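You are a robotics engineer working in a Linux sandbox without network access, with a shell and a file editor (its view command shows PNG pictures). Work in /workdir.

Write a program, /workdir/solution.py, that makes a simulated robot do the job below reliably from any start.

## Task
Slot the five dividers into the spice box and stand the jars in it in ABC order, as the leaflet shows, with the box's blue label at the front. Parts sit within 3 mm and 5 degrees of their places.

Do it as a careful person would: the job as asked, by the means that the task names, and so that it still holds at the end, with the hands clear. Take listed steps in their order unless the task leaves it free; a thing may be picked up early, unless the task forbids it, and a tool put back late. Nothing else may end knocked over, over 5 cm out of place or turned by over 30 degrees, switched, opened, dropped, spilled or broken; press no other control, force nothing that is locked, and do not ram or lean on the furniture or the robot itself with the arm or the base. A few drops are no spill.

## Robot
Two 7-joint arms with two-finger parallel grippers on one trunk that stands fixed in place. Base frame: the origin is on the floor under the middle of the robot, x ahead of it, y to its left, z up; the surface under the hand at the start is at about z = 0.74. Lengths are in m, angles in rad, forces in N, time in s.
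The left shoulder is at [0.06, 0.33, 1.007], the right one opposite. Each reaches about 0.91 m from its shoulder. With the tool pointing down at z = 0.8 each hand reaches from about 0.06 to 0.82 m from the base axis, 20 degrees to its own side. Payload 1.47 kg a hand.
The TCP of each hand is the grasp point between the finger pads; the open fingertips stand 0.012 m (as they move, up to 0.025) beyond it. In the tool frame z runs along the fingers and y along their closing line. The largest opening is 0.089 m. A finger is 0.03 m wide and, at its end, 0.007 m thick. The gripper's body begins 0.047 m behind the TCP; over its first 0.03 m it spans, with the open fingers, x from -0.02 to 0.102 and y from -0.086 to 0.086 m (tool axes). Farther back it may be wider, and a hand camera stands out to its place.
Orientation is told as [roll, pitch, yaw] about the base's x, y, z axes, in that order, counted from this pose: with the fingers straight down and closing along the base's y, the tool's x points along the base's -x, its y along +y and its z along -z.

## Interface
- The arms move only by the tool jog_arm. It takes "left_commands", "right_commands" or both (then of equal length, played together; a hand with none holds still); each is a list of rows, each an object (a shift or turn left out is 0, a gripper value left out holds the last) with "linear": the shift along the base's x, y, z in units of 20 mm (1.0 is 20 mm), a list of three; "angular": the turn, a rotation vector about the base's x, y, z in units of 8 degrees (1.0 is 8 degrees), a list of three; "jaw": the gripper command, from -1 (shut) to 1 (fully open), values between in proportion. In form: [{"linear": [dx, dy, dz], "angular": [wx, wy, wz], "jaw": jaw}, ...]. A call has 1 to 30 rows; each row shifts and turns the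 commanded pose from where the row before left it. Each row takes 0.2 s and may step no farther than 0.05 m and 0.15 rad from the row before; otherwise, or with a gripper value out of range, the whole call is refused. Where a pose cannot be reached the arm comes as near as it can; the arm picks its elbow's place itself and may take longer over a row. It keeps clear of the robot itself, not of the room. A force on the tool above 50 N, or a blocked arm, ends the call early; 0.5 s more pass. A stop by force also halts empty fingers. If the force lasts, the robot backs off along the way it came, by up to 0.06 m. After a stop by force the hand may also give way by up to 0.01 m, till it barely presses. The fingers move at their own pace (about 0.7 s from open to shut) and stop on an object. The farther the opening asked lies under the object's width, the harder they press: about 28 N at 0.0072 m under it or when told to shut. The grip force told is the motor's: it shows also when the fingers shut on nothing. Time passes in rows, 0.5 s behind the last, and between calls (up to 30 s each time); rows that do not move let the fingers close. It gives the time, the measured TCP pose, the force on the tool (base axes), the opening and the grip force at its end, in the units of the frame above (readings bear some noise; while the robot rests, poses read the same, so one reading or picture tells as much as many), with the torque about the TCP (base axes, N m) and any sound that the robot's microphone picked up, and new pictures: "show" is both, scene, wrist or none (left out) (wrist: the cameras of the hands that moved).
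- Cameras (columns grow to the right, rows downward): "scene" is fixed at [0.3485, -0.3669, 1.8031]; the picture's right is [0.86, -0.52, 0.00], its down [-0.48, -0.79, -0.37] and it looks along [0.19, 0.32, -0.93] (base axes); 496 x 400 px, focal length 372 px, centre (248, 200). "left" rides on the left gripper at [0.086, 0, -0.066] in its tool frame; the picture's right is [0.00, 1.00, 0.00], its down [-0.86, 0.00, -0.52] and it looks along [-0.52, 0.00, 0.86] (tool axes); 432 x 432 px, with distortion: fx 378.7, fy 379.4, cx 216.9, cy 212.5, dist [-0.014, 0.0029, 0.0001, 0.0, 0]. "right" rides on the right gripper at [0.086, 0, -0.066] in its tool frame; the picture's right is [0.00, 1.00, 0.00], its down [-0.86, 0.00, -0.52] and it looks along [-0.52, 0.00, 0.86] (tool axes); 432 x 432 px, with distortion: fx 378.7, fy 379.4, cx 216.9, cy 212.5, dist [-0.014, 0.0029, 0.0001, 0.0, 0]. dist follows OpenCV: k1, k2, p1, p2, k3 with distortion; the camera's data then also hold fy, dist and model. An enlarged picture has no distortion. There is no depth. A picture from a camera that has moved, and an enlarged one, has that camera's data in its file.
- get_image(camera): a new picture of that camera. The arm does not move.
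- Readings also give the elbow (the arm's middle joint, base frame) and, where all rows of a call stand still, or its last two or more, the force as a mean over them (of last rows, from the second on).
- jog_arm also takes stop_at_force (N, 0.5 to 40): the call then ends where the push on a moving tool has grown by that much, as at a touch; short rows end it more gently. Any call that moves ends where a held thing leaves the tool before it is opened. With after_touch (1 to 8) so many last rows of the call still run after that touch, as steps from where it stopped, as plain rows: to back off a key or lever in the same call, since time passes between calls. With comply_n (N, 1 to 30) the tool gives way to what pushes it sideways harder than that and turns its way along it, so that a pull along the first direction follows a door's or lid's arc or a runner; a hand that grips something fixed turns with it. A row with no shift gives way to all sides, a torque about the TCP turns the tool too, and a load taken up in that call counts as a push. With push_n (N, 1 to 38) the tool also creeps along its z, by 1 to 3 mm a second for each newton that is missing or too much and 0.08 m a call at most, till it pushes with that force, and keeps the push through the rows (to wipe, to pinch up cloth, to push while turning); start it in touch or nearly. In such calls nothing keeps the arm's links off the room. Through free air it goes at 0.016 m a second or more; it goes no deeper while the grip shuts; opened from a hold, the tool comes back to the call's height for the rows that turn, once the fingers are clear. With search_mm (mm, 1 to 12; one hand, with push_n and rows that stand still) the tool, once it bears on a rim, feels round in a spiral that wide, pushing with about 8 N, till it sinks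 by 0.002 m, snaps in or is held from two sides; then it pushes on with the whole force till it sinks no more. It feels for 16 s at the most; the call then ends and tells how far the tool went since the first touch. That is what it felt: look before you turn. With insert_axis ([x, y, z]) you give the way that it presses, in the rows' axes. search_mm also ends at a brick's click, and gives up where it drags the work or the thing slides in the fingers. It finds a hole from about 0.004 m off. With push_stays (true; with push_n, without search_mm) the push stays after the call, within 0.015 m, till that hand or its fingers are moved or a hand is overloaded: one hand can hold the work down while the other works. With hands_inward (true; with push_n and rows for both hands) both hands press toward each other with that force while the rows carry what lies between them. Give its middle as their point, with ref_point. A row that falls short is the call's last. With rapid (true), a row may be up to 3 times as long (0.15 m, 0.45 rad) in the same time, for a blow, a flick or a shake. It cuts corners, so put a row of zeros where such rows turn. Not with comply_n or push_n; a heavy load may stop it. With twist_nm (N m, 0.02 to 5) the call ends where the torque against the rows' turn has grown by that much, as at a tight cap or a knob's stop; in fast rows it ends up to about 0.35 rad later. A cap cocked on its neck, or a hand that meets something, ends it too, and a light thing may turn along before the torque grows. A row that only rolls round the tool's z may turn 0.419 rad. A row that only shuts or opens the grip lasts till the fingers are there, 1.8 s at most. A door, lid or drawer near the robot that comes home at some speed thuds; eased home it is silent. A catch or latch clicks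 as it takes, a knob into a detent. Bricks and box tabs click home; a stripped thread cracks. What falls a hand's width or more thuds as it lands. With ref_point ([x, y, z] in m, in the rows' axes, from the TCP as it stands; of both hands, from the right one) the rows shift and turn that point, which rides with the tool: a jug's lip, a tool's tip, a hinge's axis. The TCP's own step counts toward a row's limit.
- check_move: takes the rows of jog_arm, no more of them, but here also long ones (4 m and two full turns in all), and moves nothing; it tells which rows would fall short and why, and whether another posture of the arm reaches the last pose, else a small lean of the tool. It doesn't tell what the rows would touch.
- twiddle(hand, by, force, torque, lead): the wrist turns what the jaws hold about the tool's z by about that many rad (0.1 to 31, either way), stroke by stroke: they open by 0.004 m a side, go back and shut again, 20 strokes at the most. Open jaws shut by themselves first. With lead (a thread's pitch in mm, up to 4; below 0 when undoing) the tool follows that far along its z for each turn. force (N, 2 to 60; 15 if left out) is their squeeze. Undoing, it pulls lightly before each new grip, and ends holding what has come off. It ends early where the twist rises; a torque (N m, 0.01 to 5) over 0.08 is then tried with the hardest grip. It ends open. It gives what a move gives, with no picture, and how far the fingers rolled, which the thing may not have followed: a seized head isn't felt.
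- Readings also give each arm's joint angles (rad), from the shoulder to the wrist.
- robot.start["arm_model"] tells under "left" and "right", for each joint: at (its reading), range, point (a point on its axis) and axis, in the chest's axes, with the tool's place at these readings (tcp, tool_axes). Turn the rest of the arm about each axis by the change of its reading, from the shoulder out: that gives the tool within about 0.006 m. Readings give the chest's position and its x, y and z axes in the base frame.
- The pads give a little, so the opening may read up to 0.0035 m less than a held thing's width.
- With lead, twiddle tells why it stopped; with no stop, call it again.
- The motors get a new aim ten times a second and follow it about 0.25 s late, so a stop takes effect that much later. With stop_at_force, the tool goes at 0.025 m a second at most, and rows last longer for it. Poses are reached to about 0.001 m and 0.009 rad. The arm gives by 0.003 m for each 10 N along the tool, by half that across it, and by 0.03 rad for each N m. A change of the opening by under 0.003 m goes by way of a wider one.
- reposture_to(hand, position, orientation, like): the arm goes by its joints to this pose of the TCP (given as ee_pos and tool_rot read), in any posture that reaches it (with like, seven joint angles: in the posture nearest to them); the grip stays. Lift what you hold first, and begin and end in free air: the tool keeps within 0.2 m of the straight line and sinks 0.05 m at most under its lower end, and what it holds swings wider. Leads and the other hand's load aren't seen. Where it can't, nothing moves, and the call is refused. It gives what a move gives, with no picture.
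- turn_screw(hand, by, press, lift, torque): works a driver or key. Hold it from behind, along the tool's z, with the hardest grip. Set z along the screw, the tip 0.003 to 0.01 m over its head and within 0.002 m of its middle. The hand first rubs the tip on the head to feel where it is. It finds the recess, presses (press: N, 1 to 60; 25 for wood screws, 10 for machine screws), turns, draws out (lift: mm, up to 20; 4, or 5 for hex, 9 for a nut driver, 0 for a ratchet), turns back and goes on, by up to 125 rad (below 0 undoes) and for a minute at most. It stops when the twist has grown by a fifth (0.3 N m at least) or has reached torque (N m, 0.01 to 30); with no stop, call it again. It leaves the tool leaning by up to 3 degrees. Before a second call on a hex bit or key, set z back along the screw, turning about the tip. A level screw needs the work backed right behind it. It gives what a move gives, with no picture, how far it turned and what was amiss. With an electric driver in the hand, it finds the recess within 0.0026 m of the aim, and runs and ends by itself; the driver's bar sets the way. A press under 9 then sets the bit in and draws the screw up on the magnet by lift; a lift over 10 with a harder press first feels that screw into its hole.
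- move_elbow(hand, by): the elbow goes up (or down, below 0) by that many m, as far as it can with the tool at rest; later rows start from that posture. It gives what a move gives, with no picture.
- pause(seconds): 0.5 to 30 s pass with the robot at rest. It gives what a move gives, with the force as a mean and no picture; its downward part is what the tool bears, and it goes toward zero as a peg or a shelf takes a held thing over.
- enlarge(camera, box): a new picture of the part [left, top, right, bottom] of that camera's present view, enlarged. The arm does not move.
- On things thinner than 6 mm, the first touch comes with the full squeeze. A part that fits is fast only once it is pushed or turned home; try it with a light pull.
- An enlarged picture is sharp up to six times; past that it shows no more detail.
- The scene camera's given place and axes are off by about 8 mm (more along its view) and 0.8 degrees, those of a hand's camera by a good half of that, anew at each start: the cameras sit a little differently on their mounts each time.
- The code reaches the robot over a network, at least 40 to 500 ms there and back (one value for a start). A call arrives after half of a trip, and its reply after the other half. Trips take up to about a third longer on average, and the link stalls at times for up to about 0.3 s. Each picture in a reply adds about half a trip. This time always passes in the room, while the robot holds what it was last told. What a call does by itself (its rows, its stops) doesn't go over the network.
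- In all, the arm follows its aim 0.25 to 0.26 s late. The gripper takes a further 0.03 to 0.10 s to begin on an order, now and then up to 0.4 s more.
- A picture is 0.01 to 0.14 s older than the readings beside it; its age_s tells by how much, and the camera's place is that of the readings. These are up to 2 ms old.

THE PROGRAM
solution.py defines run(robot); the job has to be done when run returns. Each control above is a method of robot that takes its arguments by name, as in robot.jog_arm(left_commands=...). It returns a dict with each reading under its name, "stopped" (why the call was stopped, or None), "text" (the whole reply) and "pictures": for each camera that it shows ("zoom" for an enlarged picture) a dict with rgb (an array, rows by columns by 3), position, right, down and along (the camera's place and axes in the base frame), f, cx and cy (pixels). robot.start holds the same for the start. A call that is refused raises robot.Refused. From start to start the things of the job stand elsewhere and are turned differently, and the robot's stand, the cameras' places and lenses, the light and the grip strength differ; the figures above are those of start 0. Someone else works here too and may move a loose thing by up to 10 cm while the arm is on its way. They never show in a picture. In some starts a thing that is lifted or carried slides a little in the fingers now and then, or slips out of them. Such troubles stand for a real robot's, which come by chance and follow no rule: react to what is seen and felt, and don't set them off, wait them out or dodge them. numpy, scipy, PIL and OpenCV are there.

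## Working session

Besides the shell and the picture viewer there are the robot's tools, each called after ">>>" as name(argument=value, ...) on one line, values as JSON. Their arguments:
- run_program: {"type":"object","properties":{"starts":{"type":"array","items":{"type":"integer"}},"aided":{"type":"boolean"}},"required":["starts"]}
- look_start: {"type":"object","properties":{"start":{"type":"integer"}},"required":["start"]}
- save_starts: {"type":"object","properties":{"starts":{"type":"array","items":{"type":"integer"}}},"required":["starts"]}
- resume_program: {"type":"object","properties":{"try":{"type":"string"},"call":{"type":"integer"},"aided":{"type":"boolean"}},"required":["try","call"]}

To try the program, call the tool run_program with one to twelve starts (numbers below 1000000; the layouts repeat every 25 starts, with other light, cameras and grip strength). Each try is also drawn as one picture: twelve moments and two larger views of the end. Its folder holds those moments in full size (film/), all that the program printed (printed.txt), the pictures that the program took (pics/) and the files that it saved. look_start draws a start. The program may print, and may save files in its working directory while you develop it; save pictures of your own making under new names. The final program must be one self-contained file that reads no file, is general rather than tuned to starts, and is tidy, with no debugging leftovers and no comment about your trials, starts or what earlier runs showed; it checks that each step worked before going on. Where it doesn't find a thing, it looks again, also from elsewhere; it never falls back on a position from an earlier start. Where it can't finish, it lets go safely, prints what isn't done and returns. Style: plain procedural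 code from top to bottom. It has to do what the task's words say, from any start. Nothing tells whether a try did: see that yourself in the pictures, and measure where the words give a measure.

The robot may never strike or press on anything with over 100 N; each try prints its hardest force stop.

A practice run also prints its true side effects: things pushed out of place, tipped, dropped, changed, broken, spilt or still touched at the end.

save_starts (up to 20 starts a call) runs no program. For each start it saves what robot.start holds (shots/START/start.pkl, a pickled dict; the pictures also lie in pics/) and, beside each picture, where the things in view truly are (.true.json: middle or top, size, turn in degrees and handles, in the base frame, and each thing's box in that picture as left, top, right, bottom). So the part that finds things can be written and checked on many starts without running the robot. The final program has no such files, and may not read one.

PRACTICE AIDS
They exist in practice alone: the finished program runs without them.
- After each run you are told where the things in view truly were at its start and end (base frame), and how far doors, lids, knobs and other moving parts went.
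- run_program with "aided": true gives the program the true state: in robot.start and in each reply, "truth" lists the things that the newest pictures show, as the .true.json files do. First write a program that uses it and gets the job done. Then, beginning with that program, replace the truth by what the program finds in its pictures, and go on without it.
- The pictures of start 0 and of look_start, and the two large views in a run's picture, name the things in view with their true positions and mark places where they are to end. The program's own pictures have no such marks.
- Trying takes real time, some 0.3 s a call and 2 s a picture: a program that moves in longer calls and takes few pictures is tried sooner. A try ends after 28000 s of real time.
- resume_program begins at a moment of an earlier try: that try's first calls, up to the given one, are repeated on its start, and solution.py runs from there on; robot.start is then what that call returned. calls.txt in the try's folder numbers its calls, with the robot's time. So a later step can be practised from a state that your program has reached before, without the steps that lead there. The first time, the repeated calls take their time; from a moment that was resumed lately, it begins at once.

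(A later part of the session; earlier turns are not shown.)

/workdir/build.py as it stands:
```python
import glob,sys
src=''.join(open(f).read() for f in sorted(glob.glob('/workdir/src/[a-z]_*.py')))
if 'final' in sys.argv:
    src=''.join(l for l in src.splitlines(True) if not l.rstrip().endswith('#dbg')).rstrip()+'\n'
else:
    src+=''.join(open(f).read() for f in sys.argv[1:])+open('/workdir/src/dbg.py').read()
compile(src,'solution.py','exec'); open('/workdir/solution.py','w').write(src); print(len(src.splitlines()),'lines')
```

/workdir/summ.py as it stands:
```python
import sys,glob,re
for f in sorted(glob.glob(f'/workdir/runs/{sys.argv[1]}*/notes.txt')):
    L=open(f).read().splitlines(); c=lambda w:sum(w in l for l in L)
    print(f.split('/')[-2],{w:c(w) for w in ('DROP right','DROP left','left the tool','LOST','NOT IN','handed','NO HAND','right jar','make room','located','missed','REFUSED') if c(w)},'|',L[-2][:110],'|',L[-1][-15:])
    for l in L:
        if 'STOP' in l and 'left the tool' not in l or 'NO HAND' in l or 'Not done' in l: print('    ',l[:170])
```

>>> run_program(starts=[524,526,527,528,529,530,531,517,515,503], aided=true)

```text
start 524: the program ran to its end; ended at 671 s after 272 calls; force stops 0; side effects: none; picture: runs/039_start524/film.png
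truly, at the start (base frame, m): spice box middle [0.587, -0.127, 0.766], turned -94.0 degrees; long divider middle [0.631, -0.437, 0.766], turned -92.0 degrees; long divider middle [0.551, -0.434, 0.766], turned -92.0 degrees; short divider middle [0.511, -0.432, 0.766], turned -92.0 degrees; short divider middle [0.591, -0.435, 0.766], turned -92.0 degrees; short divider middle [0.671, -0.438, 0.766], turned -92.0 degrees; anise jar middle [0.64, 0.219, 0.779], turned -85.0 degrees; basil jar middle [0.794, 0.091, 0.779], turned -122.0 degrees; chilli jar middle [0.426, 0.211, 0.779], turned -143.0 degrees; dill jar middle [0.614, 0.078, 0.779], turned -98.0 degrees; fennel jar middle [0.839, 0.188, 0.779], turned -32.0 degrees; ginger jar middle [0.433, -0.001, 0.779], turned 155.0 degrees; mace jar middle [0.626, 0.374, 0.779], turned 66.0 degrees; nutmeg jar middle [0.53, 0.272, 0.779], turned -135.0 degrees; pepper jar middle [0.762, -0.001, 0.779], turned -96.0 degrees; salt jar middle [0.706, 0.13, 0.779], turned -92.0 degrees
truly, at the end (base frame, m): spice box middle [0.474, -0.066, 0.766], turned -90.0 degrees; long divider middle [0.445, -0.066, 0.772], turned 90.0 degrees; long divider middle [0.503, -0.066, 0.772], turned -90.0 degrees; short divider middle [0.474, -0.009, 0.772], turned 0.0 degrees; short divider middle [0.474, -0.067, 0.772], turned 0.0 degrees; short divider middle [0.475, -0.124, 0.772], turned 0.0 degrees; anise jar middle [0.64, 0.219, 0.779], turned -85.0 degrees; basil jar middle [0.794, 0.091, 0.779], turned -122.0 degrees; dill jar middle [0.614, 0.078, 0.779], turned -98.0 degrees; fennel jar middle [0.839, 0.188, 0.779], turned -32.0 degrees; mace jar middle [0.626, 0.374, 0.779], turned 66.0 degrees; nutmeg jar middle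 [0.53, 0.272, 0.779], turned -135.0 degrees; pepper jar middle [0.762, -0.001, 0.779], turned -96.0 degrees; salt jar middle [0.706, 0.13, 0.779], turned -92.0 degrees; thyme jar middle [0.562, 0.181, 0.779], turned -65.0 degrees; turmeric jar middle [0.718, 0.268, 0.779], turned -69.0 degrees

start 526: the program ran to its end; ended at 506 s after 206 calls; force stops 0; side effects: none; picture: runs/039_start526/film.png
truly, at the start (base frame, m): spice box middle [0.62, -0.105, 0.766], turned -88.0 degrees; long divider middle [0.537, -0.399, 0.766], turned -118.0 degrees; long divider middle [0.466, -0.362, 0.766], turned -118.0 degrees; short divider middle [0.431, -0.343, 0.766], turned -118.0 degrees; short divider middle [0.502, -0.381, 0.766], turned -118.0 degrees; short divider middle [0.573, -0.418, 0.766], turned -118.0 degrees; anise jar middle [0.641, 0.243, 0.779], turned 81.0 degrees; basil jar middle [0.759, 0.152, 0.779], turned -36.0 degrees; chilli jar middle [0.481, 0.292, 0.779], turned -140.0 degrees; dill jar middle [0.644, 0.067, 0.779], turned -110.0 degrees; fennel jar middle [0.816, 0.263, 0.779], turned -60.0 degrees; ginger jar middle [0.457, 0.026, 0.779], turned -82.0 degrees; mace jar middle [0.603, 0.355, 0.779], turned -87.0 degrees; nutmeg jar middle [0.474, 0.182, 0.779], turned -65.0 degrees; pepper jar middle [0.712, 0.074, 0.779], turned -104.0 degrees; salt jar middle [0.57, 0.078, 0.779], turned -96.0 degrees
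truly, at the end (base frame, m): spice box middle [0.452, -0.079, 0.766], turned -91.0 degrees; long divider middle [0.423, -0.079, 0.772], turned -91.0 degrees; long divider middle [0.481, -0.079, 0.772], turned -91.0 degrees; short divider middle [0.453, -0.021, 0.772], turned 179.0 degrees; short divider middle [0.452, -0.078, 0.772], turned 179.0 degrees; short divider middle [0.452, -0.136, 0.772], turned 179.0 degrees; anise jar middle [0.641, 0.243, 0.779], turned 81.0 degrees; basil jar middle [0.759, 0.152, 0.779], turned -36.0 degrees; chilli jar middle [0.481, 0.292, 0.779], turned -140.0 degrees; dill jar middle [0.644, 0.067, 0.779], turned -110.0 degrees; fennel jar middle [0.816, 0.263, 0.779], turned -60.0 degrees; ginger jar middle [0.62, 0.16, 0.779], turned -81.0 degrees; mace jar middle [0.603, 0.355, 0.779], turned -87.0 degrees; nutmeg jar middle [0.474, 0.182, 0.779], turned -65.0 degrees; pepper jar middle [0.712, 0.074, 0.779], turned -104.0 degrees; salt jar middle [0.57, 0.078, 0.779], turned -96.0 degrees

start 527: the program ran to its end; ended at 610 s after 239 calls; force stops 0; side effects: none; picture: runs/039_start527/film.png
truly, at the start (base frame, m): spice box middle [0.691, -0.124, 0.766], turned -84.0 degrees; long divider middle [0.685, -0.44, 0.766], turned -113.0 degrees; long divider middle [0.611, -0.409, 0.766], turned -113.0 degrees; short divider middle [0.574, -0.393, 0.766], turned -113.0 degrees; short divider middle [0.648, -0.425, 0.766], turned -113.0 degrees; short divider middle [0.721, -0.456, 0.766], turned -113.0 degrees; anise jar middle [0.682, 0.242, 0.779], turned -91.0 degrees; basil jar middle [0.803, 0.158, 0.779], turned -99.0 degrees; chilli jar middle [0.61, 0.326, 0.779], turned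 47.0 degrees; dill jar middle [0.684, 0.073, 0.779], turned -103.0 degrees; fennel jar middle [0.843, 0.223, 0.779], turned -90.0 degrees; ginger jar middle [0.534, 0.086, 0.779], turned -84.0 degrees; mace jar middle [0.756, 0.315, 0.779], turned -111.0 degrees; nutmeg jar middle [0.614, 0.234, 0.779], turned -122.0 degrees; pepper jar middle [0.791, 0.083, 0.779], turned -134.0 degrees; salt jar middle [0.608, 0.082, 0.779], turned -96.0 degrees
truly, at the end (base frame, m): spice box middle [0.455, -0.083, 0.766], turned -90.0 degrees; long divider middle [0.427, -0.083, 0.772], turned -90.0 degrees; long divider middle [0.485, -0.083, 0.772], turned -90.0 degrees; short divider middle [0.456, -0.025, 0.772], turned 180.0 degrees; short divider middle [0.456, -0.083, 0.772], turned 180.0 degrees; short divider middle [0.456, -0.141, 0.772], turned 180.0 degrees; anise jar middle [0.682, 0.242, 0.779], turned -91.0 degrees; basil jar middle [0.803, 0.158, 0.779], turned -99.0 degrees; chilli jar middle [0.61, 0.326, 0.779], turned 47.0 degrees; dill jar middle [0.684, 0.073, 0.779], turned -103.0 degrees; fennel jar middle [0.843, 0.223, 0.779], turned -90.0 degrees; ginger jar middle [0.534, 0.086, 0.779], turned -84.0 degrees; mace jar middle [0.756, 0.315, 0.779], turned -111.0 degrees; nutmeg jar middle [0.614, 0.234, 0.779], turned -122.0 degrees; pepper jar middle [0.791, 0.083, 0.779], turned -134.0 degrees; salt jar middle [0.608, 0.082, 0.779], turned -96.0 degrees

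start 528: the program ran to its end; ended at 589 s after 220 calls; force stops 0; side effects: none; picture: runs/039_start528/film.png
truly, at the start (base frame, m): spice box middle [0.574, -0.117, 0.766], turned -97.0 degrees; long divider middle [0.694, -0.405, 0.766], turned -102.0 degrees; long divider middle [0.615, -0.389, 0.766], turned -102.0 degrees; short divider middle [0.576, -0.381, 0.766], turned -102.0 degrees; short divider middle [0.654, -0.397, 0.766], turned -102.0 degrees; short divider middle [0.733, -0.413, 0.766], turned -102.0 degrees; anise jar middle [0.645, 0.241, 0.779], turned -79.0 degrees; basil jar middle [0.73, 0.144, 0.779], turned -118.0 degrees; chilli jar middle [0.431, 0.227, 0.779], turned -76.0 degrees; dill jar middle [0.632, 0.072, 0.779], turned -75.0 degrees; fennel jar middle [0.849, 0.226, 0.779], turned -98.0 degrees; ginger jar middle [0.52, 0.082, 0.779], turned -116.0 degrees; mace jar middle [0.558, 0.328, 0.779], turned -80.0 degrees; nutmeg jar middle [0.568, 0.225, 0.779], turned -120.0 degrees; pepper jar middle [0.768, 0.025, 0.779], turned -102.0 degrees; salt jar middle [0.635, 0.151, 0.779], turned -114.0 degrees
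truly, at the end (base frame, m): spice box middle [0.458, -0.086, 0.766], turned -92.0 degrees; long divider middle [0.429, -0.085, 0.772], turned -92.0 degrees; long divider middle [0.487, -0.087, 0.772], turned -92.0 degrees; short divider middle [0.46, -0.028, 0.772], turned 179.0 degrees; short divider middle [0.458, -0.086, 0.772], turned 178.0 degrees; short divider middle [0.457, -0.144, 0.772], turned 178.0 degrees; anise jar middle [0.645, 0.241, 0.779], turned -79.0 degrees; basil jar middle [0.73, 0.144, 0.779], turned -118.0 degrees; chilli jar middle [0.431, 0.227, 0.779], turned -76.0 degrees; dill jar middle [0.632, 0.072, 0.779], turned -75.0 degrees; fennel jar middle [0.849, 0.226, 0.779], turned -98.0 degrees; ginger jar middle [0.52, 0.082, 0.779], turned -116.0 degrees; mace jar middle [0.558, 0.328, 0.779], turned -80.0 degrees; nutmeg jar middle [0.568, 0.225, 0.779], turned -120.0 degrees; pepper jar middle [0.768, 0.025, 0.779], turned -102.0 degrees; salt jar middle [0.635, 0.151, 0.779], turned -114.0 degrees

start 529: the program ran to its end; ended at 718 s after 257 calls; force stops 0; side effects: none; picture: runs/039_start529/film.png
truly, at the start (base frame, m): spice box middle [0.692, -0.115, 0.766], turned -96.0 degrees; long divider middle [0.641, -0.4, 0.766], turned -85.0 degrees; long divider middle [0.561, -0.407, 0.766], turned -85.0 degrees; short divider middle [0.521, -0.41, 0.766], turned -85.0 degrees; short divider middle [0.601, -0.404, 0.766], turned -85.0 degrees; short divider middle [0.681, -0.397, 0.766], turned -85.0 degrees; anise jar middle [0.744, 0.231, 0.779], turned -92.0 degrees; basil jar middle [0.876, 0.16, 0.779], turned -126.0 degrees; chilli jar middle [0.582, 0.269, 0.779], turned -96.0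 degrees; dill jar middle [0.731, 0.07, 0.779], turned -105.0 degrees; fennel jar middle [0.83, 0.341, 0.779], turned -56.0 degrees; ginger jar middle [0.623, 0.067, 0.779], turned -97.0 degrees; mace jar middle [0.721, 0.342, 0.779], turned -58.0 degrees; nutmeg jar middle [0.664, 0.222, 0.779], turned -99.0 degrees; pepper jar middle [0.876, -0.04, 0.779], turned 173.0 degrees; salt jar middle [0.735, 0.146, 0.779], turned -133.0 degrees
truly, at the end (base frame, m): spice box middle [0.462, -0.079, 0.766], turned -91.0 degrees; long divider middle [0.433, -0.078, 0.772], turned 89.0 degrees; long divider middle [0.491, -0.079, 0.772], turned -91.0 degrees; short divider middle [0.464, -0.021, 0.772], turned -1.0 degrees; short divider middle [0.463, -0.079, 0.772], turned -1.0 degrees; short divider middle [0.461, -0.137, 0.772], turned -1.0 degrees; anise jar middle [0.744, 0.231, 0.779], turned -92.0 degrees; basil jar middle [0.876, 0.16, 0.779], turned -126.0 degrees; chilli jar middle [0.582, 0.269, 0.779], turned -96.0 degrees; dill jar middle [0.731, 0.07, 0.779], turned -105.0 degrees; fennel jar middle [0.83, 0.341, 0.779], turned -56.0 degrees; ginger jar middle [0.623, 0.067, 0.779], turned -97.0 degrees; mace jar middle [0.721, 0.342, 0.779], turned -58.0 degrees; nutmeg jar middle [0.664, 0.222, 0.779], turned -99.0 degrees; pepper jar middle [0.876, -0.04, 0.779], turned 173.0 degrees; salt jar middle [0.735, 0.146, 0.779], turned -133.0 degrees

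start 530: the program ran to its end; ended at 457 s after 190 calls; force stops 0; side effects: none; picture: runs/039_start530/film.png
truly, at the start (base frame, m): spice box middle [0.622, -0.063, 0.766], turned -85.0 degrees; long divider middle [0.599, -0.349, 0.766], turned -68.0 degrees; long divider middle [0.525, -0.379, 0.766], turned -68.0 degrees; short divider middle [0.488, -0.394, 0.766], turned -68.0 degrees; short divider middle [0.562, -0.364, 0.766], turned -68.0 degrees; short divider middle [0.636, -0.334, 0.766], turned -68.0 degrees; anise jar middle [0.685, 0.282, 0.779], turned -91.0 degrees; basil jar middle [0.761, 0.21, 0.779], turned -92.0 degrees; chilli jar middle [0.553, 0.409, 0.779], turned -179.0 degrees; dill jar middle [0.69, 0.12, 0.779], turned -108.0 degrees; fennel jar middle [0.872, 0.356, 0.779], turned -44.0 degrees; ginger jar middle [0.537, 0.124, 0.779], turned -90.0 degrees; mace jar middle [0.708, 0.405, 0.779], turned -64.0 degrees; nutmeg jar middle [0.606, 0.306, 0.779], turned -93.0 degrees; pepper jar middle [0.763, 0.126, 0.779], turned 66.0 degrees; salt jar middle [0.68, 0.213, 0.779], turned -135.0 degrees
truly, at the end (base frame, m): spice box middle [0.502, -0.037, 0.766], turned -90.0 degrees; long divider middle [0.473, -0.037, 0.772], turned 90.0 degrees; long divider middle [0.531, -0.037, 0.772], turned 90.0 degrees; short divider middle [0.502, 0.021, 0.772], turned 0.0 degrees; short divider middle [0.503, -0.037, 0.772], turned 0.0 degrees; short divider middle [0.503, -0.095, 0.772], turned 0.0 degrees; anise jar middle [0.685, 0.282, 0.779], turned -91.0 degrees; basil jar middle [0.761, 0.21, 0.779], turned -92.0 degrees; chilli jar middle [0.553, 0.409, 0.779], turned -179.0 degrees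; dill jar middle [0.69, 0.12, 0.779], turned -108.0 degrees; fennel jar middle [0.872, 0.356, 0.779], turned -44.0 degrees; ginger jar middle [0.537, 0.124, 0.779], turned -90.0 degrees; mace jar middle [0.708, 0.405, 0.779], turned -64.0 degrees; nutmeg jar middle [0.606, 0.306, 0.779], turned -93.0 degrees; pepper jar middle [0.763, 0.126, 0.779], turned 66.0 degrees; salt jar middle [0.68, 0.213, 0.779], turned -135.0 degrees

start 531: the program ran to its end; ended at 547 s after 214 calls; force stops 0; side effects: none; picture: runs/039_start531/film.png
truly, at the start (base frame, m): spice box middle [0.61, -0.138, 0.766], turned -95.0 degrees; long divider middle [0.647, -0.431, 0.766], turned -64.0 degrees; long divider middle [0.575, -0.467, 0.766], turned -64.0 degrees; short divider middle [0.539, -0.484, 0.766], turned -64.0 degrees; short divider middle [0.611, -0.449, 0.766], turned -64.0 degrees; short divider middle [0.683, -0.414, 0.766], turned -64.0 degrees; anise jar middle [0.64, 0.227, 0.779], turned -88.0 degrees; basil jar middle [0.732, 0.166, 0.779], turned -77.0 degrees; chilli jar middle [0.437, 0.272, 0.779], turned -138.0 degrees; dill jar middle [0.641, 0.055, 0.779], turned -111.0 degrees; fennel jar middle [0.802, 0.239, 0.779], turned -55.0 degrees; ginger jar middle [0.463, -0.03, 0.779], turned -7.0 degrees; mace jar middle [0.728, 0.334, 0.779], turned -36.0 degrees; nutmeg jar middle [0.473, 0.162, 0.779], turned -136.0 degrees; pepper jar middle [0.718, 0.079, 0.779], turned -116.0 degrees; salt jar middle [0.632, 0.157, 0.779], turned -130.0 degrees
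truly, at the end (base frame, m): spice box middle [0.423, -0.113, 0.766], turned -92.0 degrees; long divider middle [0.394, -0.112, 0.772], turned 88.0 degrees; long divider middle [0.452, -0.114, 0.772], turned 88.0 degrees; short divider middle [0.425, -0.055, 0.772], turned -2.0 degrees; short divider middle [0.423, -0.113, 0.772], turned -2.0 degrees; short divider middle [0.421, -0.171, 0.772], turned -1.0 degrees; anise jar middle [0.64, 0.227, 0.779], turned -88.0 degrees; basil jar middle [0.732, 0.166, 0.779], turned -77.0 degrees; chilli jar middle [0.437, 0.272, 0.779], turned -138.0 degrees; dill jar middle [0.641, 0.055, 0.779], turned -111.0 degrees; fennel jar middle [0.802, 0.239, 0.779], turned -55.0 degrees; ginger jar middle [0.4, 0.08, 0.779], turned -7.0 degrees; mace jar middle [0.728, 0.334, 0.779], turned -36.0 degrees; nutmeg jar middle [0.473, 0.162, 0.779], turned -136.0 degrees; pepper jar middle [0.718, 0.079, 0.779], turned -116.0 degrees; salt jar middle [0.632, 0.157, 0.779], turned -130.0 degrees

start 517: the program ran to its end; ended at 526 s after 223 calls; force stops 0; side effects: none; picture: runs/039_start517/film.png
truly, at the start (base frame, m): spice box middle [0.598, 0.01, 0.766], turned -176.0 degrees; long divider middle [0.603, -0.233, 0.766], turned -52.0 degrees; long divider middle [0.54, -0.282, 0.766], turned -52.0 degrees; short divider middle [0.508, -0.307, 0.766], turned -52.0 degrees; short divider middle [0.571, -0.258, 0.766], turned -52.0 degrees; short divider middle [0.635, -0.209, 0.766], turned -52.0 degrees; anise jar middle [0.628, 0.391, 0.779], turned -99.0 degrees; basil jar middle [0.71, 0.29, 0.779], turned -94.0 degrees; chilli jar middle [0.472, 0.482, 0.779], turned -166.0 degrees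; dill jar middle [0.625, 0.158, 0.779], turned -113.0 degrees; fennel jar middle [0.774, 0.375, 0.779], turned 90.0 degrees; ginger jar middle [0.543, 0.16, 0.779], turned -95.0 degrees; mace jar middle [0.602, 0.492, 0.779], turned -68.0 degrees; nutmeg jar middle [0.532, 0.389, 0.779], turned -110.0 degrees; pepper jar middle [0.647, 0.238, 0.779], turned -100.0 degrees; salt jar middle [0.63, 0.317, 0.779], turned -116.0 degrees
truly, at the end (base frame, m): spice box middle [0.485, 0.024, 0.766], turned -90.0 degrees; long divider middle [0.456, 0.024, 0.772], turned 90.0 degrees; long divider middle [0.514, 0.024, 0.772], turned 90.0 degrees; short divider middle [0.484, 0.082, 0.772], turned 0.0 degrees; short divider middle [0.485, 0.024, 0.772], turned 0.0 degrees; short divider middle [0.485, -0.034, 0.772], turned 0.0 degrees; anise jar middle [0.628, 0.391, 0.779], turned -99.0 degrees; basil jar middle [0.71, 0.29, 0.779], turned -94.0 degrees; chilli jar middle [0.472, 0.482, 0.779], turned -166.0 degrees; dill jar middle [0.625, 0.158, 0.779], turned -113.0 degrees; fennel jar middle [0.774, 0.375, 0.779], turned 90.0 degrees; ginger jar middle [0.54, 0.239, 0.779], turned -96.0 degrees; mace jar middle [0.602, 0.492, 0.779], turned -68.0 degrees; nutmeg jar middle [0.532, 0.389, 0.779], turned -110.0 degrees; pepper jar middle [0.647, 0.238, 0.779], turned -100.0 degrees; salt jar middle [0.63, 0.317, 0.779], turned -116.0 degrees

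start 515: the program ran to its end; ended at 462 s after 189 calls; force stops 0; side effects: none; picture: runs/039_start515/film.png
truly, at the start (base frame, m): spice box middle [0.637, 0.035, 0.766], turned -90.0 degrees; long divider middle [0.606, -0.283, 0.766], turned -119.0 degrees; long divider middle [0.536, -0.244, 0.766], turned -119.0 degrees; short divider middle [0.501, -0.224, 0.766], turned -119.0 degrees; short divider middle [0.571, -0.263, 0.766], turned -119.0 degrees; short divider middle [0.641, -0.302, 0.766], turned -119.0 degrees; anise jar middle [0.646, 0.389, 0.779], turned -179.0 degrees; basil jar middle [0.747, 0.309, 0.779], turned -111.0 degrees; chilli jar middle [0.525, 0.476, 0.779], turned -127.0 degrees; dill jar middle [0.616, 0.213, 0.779], turned -109.0 degrees; fennel jar middle [0.828, 0.372, 0.779], turned -50.0 degrees; ginger jar middle [0.462, 0.224, 0.779], turned 9.0 degrees; mace jar middle [0.602, 0.505, 0.779], turned -75.0 degrees; nutmeg jar middle [0.455, 0.362, 0.779], turned -139.0 degrees; pepper jar middle [0.722, 0.231, 0.779], turned -102.0 degrees; salt jar middle [0.632, 0.309, 0.779], turned -137.0 degrees
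truly, at the end (base frame, m): spice box middle [0.525, 0.013, 0.766], turned -90.0 degrees; long divider middle [0.496, 0.013, 0.772], turned -90.0 degrees; long divider middle [0.554, 0.013, 0.772], turned -90.0 degrees; short divider middle [0.524, 0.071, 0.772], turned 180.0 degrees; short divider middle [0.525, 0.012, 0.772], turned -180.0 degrees; anise jar middle [0.646, 0.389, 0.779], turned -179.0 degrees; basil jar middle [0.747, 0.309, 0.779], turned -111.0 degrees; chilli jar middle [0.525, 0.476, 0.779], turned -127.0 degrees; dill jar middle [0.616, 0.213, 0.779], turned -109.0 degrees; fennel jar middle [0.828, 0.372, 0.779], turned -50.0 degrees; ginger jar middle [0.462, 0.224, 0.779], turned 9.0 degrees; mace jar middle [0.602, 0.505, 0.779], turned -75.0 degrees; nutmeg jar middle [0.455, 0.362, 0.779], turned -139.0 degrees; pepper jar middle [0.722, 0.231, 0.779], turned -102.0 degrees; salt jar middle [0.632, 0.309, 0.779], turned -137.0 degrees; thyme jar middle [0.534, 0.253, 0.779], turned -73.0 degrees

start 503: the program ran to its end; ended at 500 s after 191 calls; force stops 0; side effects: none; picture: runs/039_start503/film.png
truly, at the start (base frame, m): spice box middle [0.574, -0.117, 0.766], turned -97.0 degrees; long divider middle [0.694, -0.405, 0.766], turned -102.0 degrees; long divider middle [0.615, -0.389, 0.766], turned -102.0 degrees; short divider middle [0.576, -0.381, 0.766], turned -102.0 degrees; short divider middle [0.654, -0.397, 0.766], turned -102.0 degrees; short divider middle [0.733, -0.413, 0.766], turned -102.0 degrees; anise jar middle [0.645, 0.241, 0.779], turned -79.0 degrees; basil jar middle [0.73, 0.144, 0.779], turned -118.0 degrees; chilli jar middle [0.431, 0.227, 0.779], turned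 -76.0 degrees; dill jar middle [0.632, 0.072, 0.779], turned -75.0 degrees; fennel jar middle [0.849, 0.226, 0.779], turned -98.0 degrees; ginger jar middle [0.52, 0.082, 0.779], turned -116.0 degrees; mace jar middle [0.558, 0.328, 0.779], turned -80.0 degrees; nutmeg jar middle [0.568, 0.225, 0.779], turned -120.0 degrees; pepper jar middle [0.768, 0.025, 0.779], turned -102.0 degrees; salt jar middle [0.635, 0.151, 0.779], turned -114.0 degrees
truly, at the end (base frame, m): spice box middle [0.461, -0.084, 0.766], turned -90.0 degrees; long divider middle [0.432, -0.084, 0.772], turned -90.0 degrees; long divider middle [0.49, -0.084, 0.772], turned -90.0 degrees; short divider middle [0.461, -0.026, 0.772], turned 180.0 degrees; short divider middle [0.461, -0.084, 0.772], turned 179.0 degrees; short divider middle [0.461, -0.142, 0.772], turned 180.0 degrees; anise jar middle [0.645, 0.241, 0.779], turned -79.0 degrees; basil jar middle [0.73, 0.144, 0.779], turned -118.0 degrees; chilli jar middle [0.431, 0.227, 0.779], turned -76.0 degrees; dill jar middle [0.632, 0.072, 0.779], turned -75.0 degrees; fennel jar middle [0.849, 0.226, 0.779], turned -98.0 degrees; ginger jar middle [0.52, 0.082, 0.779], turned -116.0 degrees; mace jar middle [0.558, 0.328, 0.779], turned -80.0 degrees; nutmeg jar middle [0.568, 0.225, 0.779], turned -120.0 degrees; pepper jar middle [0.768, 0.025, 0.779], turned -102.0 degrees; salt jar middle [0.635, 0.151, 0.779], turned -114.0 degrees
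```

```bash
cd /workdir && cat > t59.py <<'EOF'
import glob,re,numpy as np,collections,sys
out=[]
for f in sorted(glob.glob(f'runs/{sys.argv[1]}_*/notes.txt')):
    L=open(f).read().splitlines(); cur=[]; kind=None
    for l in L:
        if 'hover' in l and 'divider' in l: kind=l.split('hover ')[1].split()[0]
        if 'TRIAL' in l: tr=l.split('TRIAL ')[1]
        m=re.search(r'lowered \[(.*?)\] \[(.*?)\] \[(.*?)\] \[(.*?)\]',l)
        if m: cur.append([np.array(g.replace(',',' ').split(),float) for g in m.groups()])
        elif cur and ('pressed' in l or 'NOT IN' in l):
            hs=[c[0][2] for c in cur]
            tq=[c[3][0 if kind=='long' else 1] for c in cur[1:]]
            out.append(' '.join([tr[:3],kind,'zero' if '0.0015' not in tr else 'err ',f.split('/')[1][-3:],'NOT IN'*('NOT IN' in l),' '.join(f'{h:.0f}' for h,t in zip(hs[1:],tq))]))
            cur=[]
print('\n'.join(sorted(out)))
EOF
python t59.py 039; python summ.py 039 | cut -c1-170; grep -h pressed runs/039_start515/notes.txt
```

```text
new long err  503  34 9 -0
new long err  517  33 9 -1
new long err  524  40 36 29 3 2
new long err  526  38 34 9 0
new long err  530  0
new long err  530  38 36 34 14 -0
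new long err  531  34 5 -0
new long err  531  36 28 -0
new long zero 524  33 14 -1
new short err  503  32 6 -0
new short err  515  34 0
new short err  515  36 29 0
new short err  517  32 8 -0
new short err  524  37 33 5 -0
new short err  526  31 1
new short err  526  34 14 0
new short err  526  35 30 -0
new short err  527  35 31 8 -0
new short err  527  40 40 37 40 36 32 7 0
new short err  528  38 37 35 20 7 4 4
new short err  529  32 5 0
new short err  531  35 31 4 -0
new short zero 527  34 13 0
old long err  503  35 10 -0
old long err  515  37 32 -0
old long err  515  37 38 33 5 -0
old long err  517  35 23 8 -0
old long err  526  35 30 -0
old long err  527  36 30 5 -0
old long err  527  38 35 34 8 0
old long err  528  35 14 -0
old long err  528  39 35 5 3
old long err  529  35 22 7 -0
old long err  529 NOT IN 37 36 35 34 24 20 20 20 20 20 20
old long zero 529  38 37 37 32 16 6 4 2
old short err  503  37 32 17 3
old short err  503  40 36 34 6 -0
old short err  515  31 2
old short err  517  35 32 0
old short err  517  38 33 11 0
old short err  524  35 30 2
old short err  524  36 32 0
old short err  527 NOT IN 40 40 40 40 38 40 40 40 40 40 40
old short err  528  0
old short err  528  39 38 40 40 36 32 8 0
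old short err  529  37 36 33 18 3
old short err  529  38 36 30 7 2
old short err  530  32 3
old short err  530  38 34 13 0
old short err  530  5 0
old short err  531  32 5 0
old short err  531  38 31 13 0
039_start503 {} | [497 c190 v48]   straightened right [0.232, -0.11, -0.049, 1.923, -0.009, 1.328, 0.188] | ] real time 426
039_start515 {} | [456 c188 v48] pressed [-0.8 -0.7] | ] real time 364
039_start517 {} | [521 c222 v52] pressed [-0.8 -0.9] | ] real time 414
039_start524 {'left the tool': 2, 'LOST': 1, 'NOT IN': 1, 'handed': 1, 'located': 2} | [668 c271 v65]   straightened right [0.218, -0.108, -0.035, 1.922, -0.005, 1.328, 0
039_start526 {} | [501 c205 v51] pressed [-0.8 -0.8] | ] real time 401
039_start527 {'NOT IN': 1, 'located': 1} | [607 c238 v55]   straightened right [0.223, -0.108, -0.04, 1.92, -0.007, 1.332, 0.187] | ] real time 524
039_start528 {'left the tool': 1, 'LOST': 1, 'located': 1} | [586 c219 v54]   straightened right [0.241, -0.11, -0.059, 1.923, -0.005, 1.328, 0.182] | ] real time 464
039_start529 {'left the tool': 1, 'LOST': 1, 'NOT IN': 1, 'located': 2} | [715 c256 v61]   straightened right [0.192, -0.113, -0.014, 1.929, 0.002, 1.321, 0.176] | ] real
039_start530 {} | [452 c189 v48] pressed [-0.7 -1. ] | ] real time 394
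039_start531 {} | [543 c213 v51]   straightened right [0.201, -0.113, -0.019, 1.93, -0.003, 1.323, 0.182] | ] real time 431
[218 c88 v28] pressed [-1.1 -1. ]
[280 c114 v33] pressed [-1.1 -1. ]
[346 c141 v38] pressed [-0.7 -0.7]
[398 c164 v43] pressed [-0.9 -0.7]
[456 c188 v48] pressed [-0.8 -0.7]
```

```bash
cd /workdir && rm -rf src_bak_039 && cp -r src src_bak_039 && python build.py final && awk 'length>120' solution.py; grep -n "dbg\|note(\|keep(\|LOG\|truth" solution.py; python - <<'EOF'
import ast,re,collections
s=open('/workdir/solution.py').read(); t=ast.parse(s)
names=[n.name for n in t.body if isinstance(n,ast.FunctionDef)]+[x.id for n in t.body if isinstance(n,ast.Assign) for x in n.targets]
print([n for n in names if len(re.findall(r'\b'+n+r'\b',s))<2], [n for n,c in collections.Counter(names).items() if c>1])
EOF
python -m pyflakes solution.py 2>&1 | head; grep -v "#dbg" src/g_room.py; grep -v "#dbg" src/g_spot.py
```

```text
1865 lines
['run'] []
python3.13: No module named pyflakes
# ---------------------------------------------------------------- room for the hand

def prism(pose, half, top, radius=0.0):
    """An upright obstacle with a rectangular footprint, grown by a radius."""
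    return [*pose, *half, radius, top]


def box_prisms(box):
    walls = [prism(box, BOX_HALF, BOX_FLOOR)]
    for sign in (1, -1):
        x, y = sign * (BOX_HALF - BOX_WALL / 2)
        walls.append(prism(combine(box, (x, 0, 0)), (BOX_WALL / 2, BOX_HALF[1]), BOX_RIM))
        walls.append(prism(combine(box, (0, y, 0)), (BOX_HALF[0], BOX_WALL / 2), BOX_RIM))
    return walls


def rack_prisms():
    rails = [prism(combine(state["rack"], (x, 0, 0)), (0.008, 0.092), TABLE + 0.03) for x in (-0.06, 0.06)]
    return rails + [prism(state["rack"], (0.068, 0.092), TABLE + 0.008)]


def divider_prism(kind, pose):
    return prism(pose, (DIVIDER_LENGTH[kind] / 2, DIVIDER_THICK / 2), BOX_RIM if in_box(pose) else RACKED_TOP)


def cell(name):
    line, column = divmod(list(JARS).index(name), 4)
    return combine(state["box"], ((column - 1.5) * PITCH, (1 - line) * PITCH, 0.0))


def in_box(point, margin=0.0):
    return (np.abs(local(state["box"], at_height(point, 0))[:2]) < BOX_HALF + margin).all()


def lid_height(pose):
    return (BOX_FLOOR if in_box(pose) else TABLE) + JAR_HEIGHT


def jar_prism(pose):
    return prism(pose, (0.0, 0.0), lid_height(pose), JAR_RADIUS)


def obstacles(without=None):
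    """All that stands on the table, but for the jar of that name or the racked divider of that number."""
    found = box_prisms(state["box"]) + rack_prisms()
    found += [divider_prism(kind, combine(state["box"], spot)) for kind, spot in state["fitted"]]
    found += [divider_prism(RACK_ORDER[key], pose) for key, pose in state["racked"].items() if key != without]
    return found + [jar_prism(pose) for key, pose in state["jars"].items() if key != without]


def thinner(prisms, by):
    """The same obstacles with the boards among them made smaller, so that the hand may brush those."""
    return [[*rest, radius or -by, top - by] for *rest, radius, top in prisms]


def gaps(points, prisms):
    """The distance of each point (rows) from each prism (columns), roughly; below zero inside."""
    x, y, yaw, half_x, half_y, radius, top = np.array(prisms).T
    flat = (points[:, :1] - x + 1j * (points[:, 1:2] - y)) * np.exp(-1j * yaw)
    along, across = np.abs(flat.real) - half_x, np.abs(flat.imag) - half_y
    beside = np.hypot(np.maximum(along, 0), np.maximum(across, 0)) + np.minimum(np.maximum(along, across), 0)
    return np.maximum(beside - radius, points[:, 2:] - top)


def on_map(field, points):
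    index = np.rint((points[..., :2] - MAP_MIDDLE[:2] + MAP_HALF) / MAP_PIXEL).astype(int)
    return field[np.clip(index[..., 1], 0, field.shape[0] - 1), np.clip(index[..., 0], 0, field.shape[1] - 1)]


@functools.lru_cache(maxsize=None)
def hand_points(opening):
    blocks = hand_blocks(opening)
    return np.concatenate([block_points(*block, 0.005 if k in (0, 5) else 0.012) for k, block in enumerate(blocks)])


def room(tool, opening, prisms):
    """The hand's least distance from these obstacles, the table, the leaflet and the walls."""
    points = tool[0] + hand_points(opening) @ tool[1].T
    ground = on_map(state["heights"], points)
    over_ground = ((points[:, 2] - ground) * np.where(ground > TABLE, 0.5, 1.0)).min()
    low = points[points[:, 2] < 0.85]
    return min(over_ground, gaps(low, prisms).min()) if len(low) else over_ground


def map_table(views):
    """Note where the table's top is and how high the leaflet stands; beside the table there may be walls."""
    grid = table_grid(TABLE)
    bare, seen_any = False, False
    for view in views:
        shades, seen = shades_at(dict(view, rgb=cv2.blur(view["rgb"], (3, 3))), grid)
        bare, seen_any = bare | (seen & is_bare(shades)), seen_any | seen
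    bare = binary_opening(bare, np.ones((5, 5)))
    known = gaps(grid.reshape(-1, 3) + UP * -1, obstacles()).min(1).reshape(bare.shape) < 0.03
    unknown = binary_opening(seen_any & ~bare & ~known, np.ones((12, 6)))
    behind_table = (np.cumsum(bare, axis=1) > 25) & (grid[..., 0] > 0.6)
    rise = 2.1 * MAP_PIXEL * np.cumsum(np.maximum.accumulate(unknown & behind_table, axis=1), axis=1)
    state["heights"] = TABLE + np.minimum(cv2.dilate(rise, np.ones((11, 3))), 0.28)
    state["surface"] = binary_closing(bare | known, np.ones((9, 9))) & (state["heights"] == TABLE)
    right, left = state["sides"] = grid[state["surface"].sum(1) > 20, 0, 1][[0, -1]]
    state["heights"][(grid[..., 1] < right - 0.03) | (grid[..., 1] > left + 0.03)] = WALL_HEIGHT


def free_spots(prisms):
    """Places on the table where a jar could wait, with room all round."""
    spots = table_grid(TABLE)[::5, ::5].reshape(-1, 3)
    spots = spots[on_map(binary_erosion(state["surface"], np.ones((41, 41))), spots)]
    return spots[gaps(spots - UP, prisms).min(1) > JAR_RADIUS + 0.035]


# ---------------------------------------------------------------- finding a part in any pose

def grips_on(point, slopes, up, depth, width, plunge=0.0):
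    """Grips in a part's frame, with the camera to either side; up is the direction that is up when it is set down.

    The fingers come in from that side, at these angles (degrees) to the part's x, and the TCP stays that far short
    of the point. With a plunge they go on by that much, or till they touch what the part lies on.
    """
    grips, x = [], np.eye(3)[0]
    for slope, flip in itertools.product(np.radians(slopes), (1, -1)):
        fingers, closing = -math.cos(slope) * x - math.sin(slope) * up, flip * np.cross(x, up)
        axes = np.stack([np.cross(closing, fingers), closing, fingers], 1)
        grips.append({"point": np.array(point) - depth * fingers, "axes": axes, "along": point[0], "up": up,
                      "width": width, "opening": max(width + 0.012, 0.022), "plunge": plunge})
    return grips


def divider_model(kind):
    """A divider with x along it and z toward its top.

    Its edges are rows of a point, a direction and the normals of the two faces that meet there. Its paints are
    spots with the shade they have, its turns leave it looking the same, and a find scores over "sure".
    """
    half, (x, y, z) = np.array([DIVIDER_LENGTH[kind], DIVIDER_THICK, DIVIDER_HEIGHT]) / 2, np.eye(3)
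    edges, spots, grips = [], [], []
    for face, sign in itertools.product((y, -y), (1, -1)):
        edges += [(half * (t * x + face + sign * z), x, face, sign * z) for t in np.linspace(-0.92, 0.92, 8)]
        edges += [(half * (sign * x + face + t * z), z, face, sign * x) for t in np.linspace(-0.7, 0.7, 4)]
        for notch, depth in itertools.product(*NOTCHES[kind]):
            edges.append((half * face + (notch + sign * 0.0027) * x + depth * z, z, face, face))
        spots += [half * (t * face[1] * x + 0.85 * sign * z) for t in (0.13, 0.65, 0.92)]
    for along in (0.0, 0.03, 0.06, half[0] - 0.012, half[0] + 0.002):
        grips += grips_on((along, 0.0, 0.012), (90, 76, 64, 104), z, 0.012, DIVIDER_THICK)
        for sign in (1, -1)[:1 + (along > 0)]:
            grips += grips_on((sign * along, half[1], 0.0), (90, 78, 102), y, fingertip(0.052), DIVIDER_HEIGHT, 0.009)
    return {"name": kind + " divider", "round": False, "half": half, "edges": np.array(edges), "sure": 0.68,
            "paints": [(np.array(spots), *WOODS[kind], 0.09)], "grips": grips,
            "turns": [np.eye(3), rotation(math.pi * z)]}


def jar_model(name):
    """A jar with x from its foot to its lid; its edges are those seen from its y side."""
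    half, (x, y, z) = np.array([JAR_HEIGHT / 2, JAR_RADIUS, JAR_RADIUS]), np.eye(3)
    stations = np.r_[-0.033:0.016:0.008, 0.026, 0.034]
    edges = [(t * x + side * JAR_RADIUS * z, x, y, y) for t in stations for side in (1, -1)]
    for angle in np.radians(np.arange(15, 360, 30)):
        out = math.sin(angle) * y + math.cos(angle) * z
        rings = (-0.039, 0.0195, -x), (0.013, JAR_RADIUS, out), (0.023, LID_RADIUS, out), (0.039, 0.0205, x)
        edges += [(t * x + radius * out, np.cross(x, out), out, end) for t, radius, end in rings]
    around = JAR_RADIUS * np.array([y, 0.7 * (y + z), 0.7 * (y - z)])
    coats = (around + 0.031 * x, JARS[name][0]), (np.r_[around - 0.03 * x, around + 0.008 * x], SPICES[name])
    paints = [(spots, colour, colour[:2], 0.1 + 0.15 * math.hypot(*colour[:2])) for spots, colour in coats]
    places = (0.024, (0, 20, 40, 52, 70, 90)), (0.0, (70, 90, 110)), (-0.024, (90, 110, 128, 140))
    grips = [grip for along, slopes in places for grip in grips_on((along, 0.0, 0.0), slopes, y, 0.012, 2 * JAR_RADIUS)]
    grips += [dict(grip, up=-x) for grip in grips_on((-0.024, 0.0, 0.0), [180], y, 0.012, 2 * JAR_RADIUS)]
    grips += [dict(grips[0], point=0.003 * y, axes=np.stack([-flip * z, flip * x, -y], 1), width=JAR_HEIGHT,
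                   opening=FULL_OPENING) for flip in (1, -1)]
    return {"name": name + " jar", "round": True, "half": half, "edges": np.array(edges), "sure": 0.54, "grips": grips,
            "paints": paints, "turns": rotation(np.radians(np.arange(0, 360, 15))[:, None] * x)}


def rim_model():
    points, normals = box_outline()
    ups = np.tile(UP, (len(points), 1))
    return {"round": False, "paints": [], "edges": np.stack([points, np.cross(normals, UP), ups, ups], 1)}


def edge_field(view, prisms):
    """The picture's edges as complex numbers of twice their normal's angle; the known boards' count half."""
    weight = cv2.erode(view["clear"], np.ones((3, 3)))
    for x, y, yaw, half_x, half_y, radius, top in prisms:
        if min(half_x, half_y) < 0.006 and radius == 0:
            signs = np.array([(1, 1, 1), (1, -1, 1), (-1, -1, 1), (-1, 1, 1)])
            corners = place((x, y, yaw), signs * [half_x, half_y, top])
            cv2.polylines(weight, [np.rint(project(view, corners)).astype(np.int32)], True, 0.5, 3)
    slope = edge_slopes(view["rgb"])
    return weight * slope / (cv2.dilate(np.abs(slope), np.ones((3, 3))) + 0.001)


def likeness(view, colour, drift, allowed):
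    """How like a shade each pixel is, from -1 to 1; glare and shadow may shift the shade along the drift."""
    error = shade(cv2.blur(view["rgb"], (3, 3))) - state["table shade"][view["hand"]] - colour
    shift = np.clip(error[..., :2] @ drift / np.dot(drift, drift), -0.4, 0.6)
    misfit = np.dstack([(error[..., :2] - shift[..., None] * drift) / allowed, 0.9 * error[..., 2]])
    return (view["clear"] * (2 / (1 + (misfit ** 2).sum(2)) - 1)).astype(np.float32)


def smoothed(field, blur):
    """An edge field as two planes, blurred, with its crests kept about one high."""
    return cv2.GaussianBlur(np.dstack([field.real, field.imag]), (0, 0), blur) * max(0.55 * blur, 1)


def pose_scores(view, field, paints, model, centres, axes, least_seen=1.0):
    """How well poses of a part fit a view's edges and colours; at least that share of its edges is to be in view."""
    sight = unit(camera(view)[0] - centres)
    if model["round"]:
        across = unit(np.cross(axes[..., 0], sight))
        axes = np.stack([axes[..., 0], np.cross(across, axes[..., 0]), across], -1)
    to_base, sight, edges = axes.transpose(0, 2, 1), (sight[:, None] @ axes)[:, 0], model["edges"]
    points = centres[:, None] + edges[:, 0] @ to_base
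    pixels = project(view, points)
    along = (project(view, points + 0.001 * edges[:, 1] @ to_base) - pixels) @ [1, 1j]
    weight = np.abs(along) * ((sight @ edges[:, 2].T > 0) | (sight @ edges[:, 3].T > 0))
    agree = -(sample(field, pixels) @ [1, 1j] * np.exp(-2j * np.angle(along))).real
    counted = np.maximum((weight * sample(view["clear"], pixels)).sum(1), least_seen * weight.sum(1))
    score = (weight * agree).sum(1) / counted
    for paint, (spots, *_) in zip(paints, model["paints"]):
        score += 0.3 / len(paints) * sample(paint, project(view, centres[:, None] + spots @ to_base)).mean(1)
    return score


def sunk(model, centres, axes, prisms):
    """How deep each pose puts the part into the table or into these obstacles."""
    half = model["half"]
    spine = centres[:, None] + np.linspace(-0.8, 0.8, 5)[:, None] * half[0] * axes[:, None, :, 0]
    inside = 0.6 * half[1] - gaps(spine.reshape(-1, 3), prisms).min(1).reshape(-1, 5).mean(1)
    down = np.abs(axes[:, 2]) * half
    girth = np.hypot(down[:, 1], down[:, 2]) if model["round"] else down[:, 1] + down[:, 2]
    return np.maximum(inside, 0) + np.maximum(TABLE + down[:, 0] + girth - centres[:, 2], 0)


def edge_guesses(view, field, paints, model, random, count=20000):
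    """Random poses that lay one of the part's long edges on an edge in the picture, beside its colour."""
    weight = np.abs(field) ** 2 * (cv2.dilate(np.max(paints, 0), np.ones((9, 9))) + 1.05) ** 2
    rows, columns = np.divmod(random.choice(weight.size, count, p=(weight / weight.sum()).ravel()), weight.shape[1])
    origin, axes = camera(view)
    rays = np.c_[(np.c_[columns, rows] - view["centre"]) / view["focal"], np.ones(count)] @ axes.T
    angle = np.angle(smoothed(field, 1.5)[rows, columns] @ [1, 1j]) / 2
    level = unit(np.cross(np.cross(rays, np.c_[-np.sin(angle), np.cos(angle)] @ axes[:, :2].T), UP))
    tilt, roll = random.normal(size=(2, count, 1)) * random.integers(2, size=(2, count, 1))
    tilt *= 0.8 if model["round"] else 0.3
    long = unit(np.cos(tilt) * level + np.sin(tilt) * unit(rays)) * random.choice([-1, 1], (count, 1))
    wide = unit(np.cross(long, UP)) * random.choice([-1, 1], (count, 1))
    if not model["round"]:
        wide[::2] = unit(UP - long * long[:, 2:] + 0.4 * roll * wide)[::2]
    height = TABLE + model["half"][1] + model["half"][2] * wide[:, 2] + 0.11 * random.random(count) ** 2
    points = origin + rays * ((height - origin[2]) / np.minimum(rays[:, 2], -0.1))[:, None]
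    centres = points + random.uniform(-1, 1, (count, 1)) * model["half"][0] * long - model["half"][2] * wide
    return centres, np.stack([long, np.cross(wide, long), wide], -1)


def nudged(centres, axes, size, model, random):
    """Poses shifted and turned about an edge at random, each in a few of its six ways, and now and then turned over."""
    count = len(centres)
    steps = size * random.standard_t(3, (count, 6)) * (random.random((count, 6)) < 0.35) * [3, 1.5, 1, 2, 1, 1]
    turns = rotation(steps[:, 3:] / model["half"][[2, 0, 0]])
    pivots = model["half"] * random.integers(-1, 2, (count, 3))
    flips = rotation(math.pi * np.eye(3)[random.integers(2, size=count)] * (random.random((count, 1)) < 0.06))
    shifts = (steps[:, :3] + pivots)[..., None] - turns @ pivots[..., None]
    return centres + (axes @ shifts)[..., 0], axes @ turns @ flips


def slid_in_depth(centres, axes, size, model, views, random):
    """Poses with each end slid at random along the line of sight of one view, in which they look much as before."""
    eyes = random.choice([camera(view)[0] for view in views], (len(centres), 1))
    ends = centres[:, None] + np.array([[1], [-1]]) * model["half"][0] * axes[:, None, :, 0]
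    ends += unit(ends - eyes) * 4 * size * random.standard_t(3, (len(centres), 2, 1))
    return ends.mean(1), rotation(np.cross(axes[..., 0], unit(ends[:, 0] - ends[:, 1]))) @ axes


def locate(views, model, prisms):
    """The pose (middle, axes) in which a part fits these views best, and its score.

    Many guesses are bettered side by side, on ever sharper edges, while the poorer ones are left behind.
    """
    random = np.random.default_rng(0)
    sharp = [edge_field(view, [] if model["round"] else prisms) for view in views]
    paints = [[likeness(view, *paint[1:]) for paint in model["paints"]] for view in views]

    def rate(centres, axes, fields):
        fits = [pose_scores(*sight, model, centres, axes) for sight in zip(views, fields, paints)]
        return np.mean(fits, 0) - 30 * sunk(model, centres, axes, prisms)

    guesses = [edge_guesses(*sight, model, random) for sight in zip(views, sharp, paints)]
    scores = np.concatenate([rate(*guess, [smoothed(field, 4.0) for field in sharp]) for guess in guesses])
    centres, axes = map(np.concatenate, zip(*guesses))
    for blur, kept, size in SEARCH_STAGES:
        fields, order = [smoothed(field, blur) for field in sharp], np.argsort(-scores)
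        distinct = np.sort(np.unique(np.rint(centres[order] / (8 * size)), axis=0, return_index=True)[1])
        centres, axes = centres[order[distinct[:kept]]], axes[order[distinct[:kept]]]
        scores, parents = rate(centres, axes, fields), np.arange(2400) % len(centres)
        for generation in range(10):
            if generation % 3 == 1:
                children = slid_in_depth(centres[parents], axes[parents], size, model, views, random)
            else:
                children = nudged(centres[parents], axes[parents], size, model, random)
            for parent, *child in zip(parents, rate(*children, fields), *children):
                if child[0] > scores[parent]:
                    scores[parent], centres[parent], axes[parent] = child
    return (centres[scores.argmax()], axes[scores.argmax()]), scores.max()


def seen_shift(view, model, pose, direction, most):
    """How far a close view shows a part shifted from its pose in this direction; None if it doesn't show it."""
    steps = np.linspace(-most, most, 61)
    scores = pose_scores(view, smoothed(edge_field(view, []), 2.0), [], model, pose[0] + steps[:, None] * direction,
                         np.tile(pose[1], (len(steps), 1, 1)), 0.1)
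    return steps[scores.argmax()] if scores.max() > 0.25 else None
```

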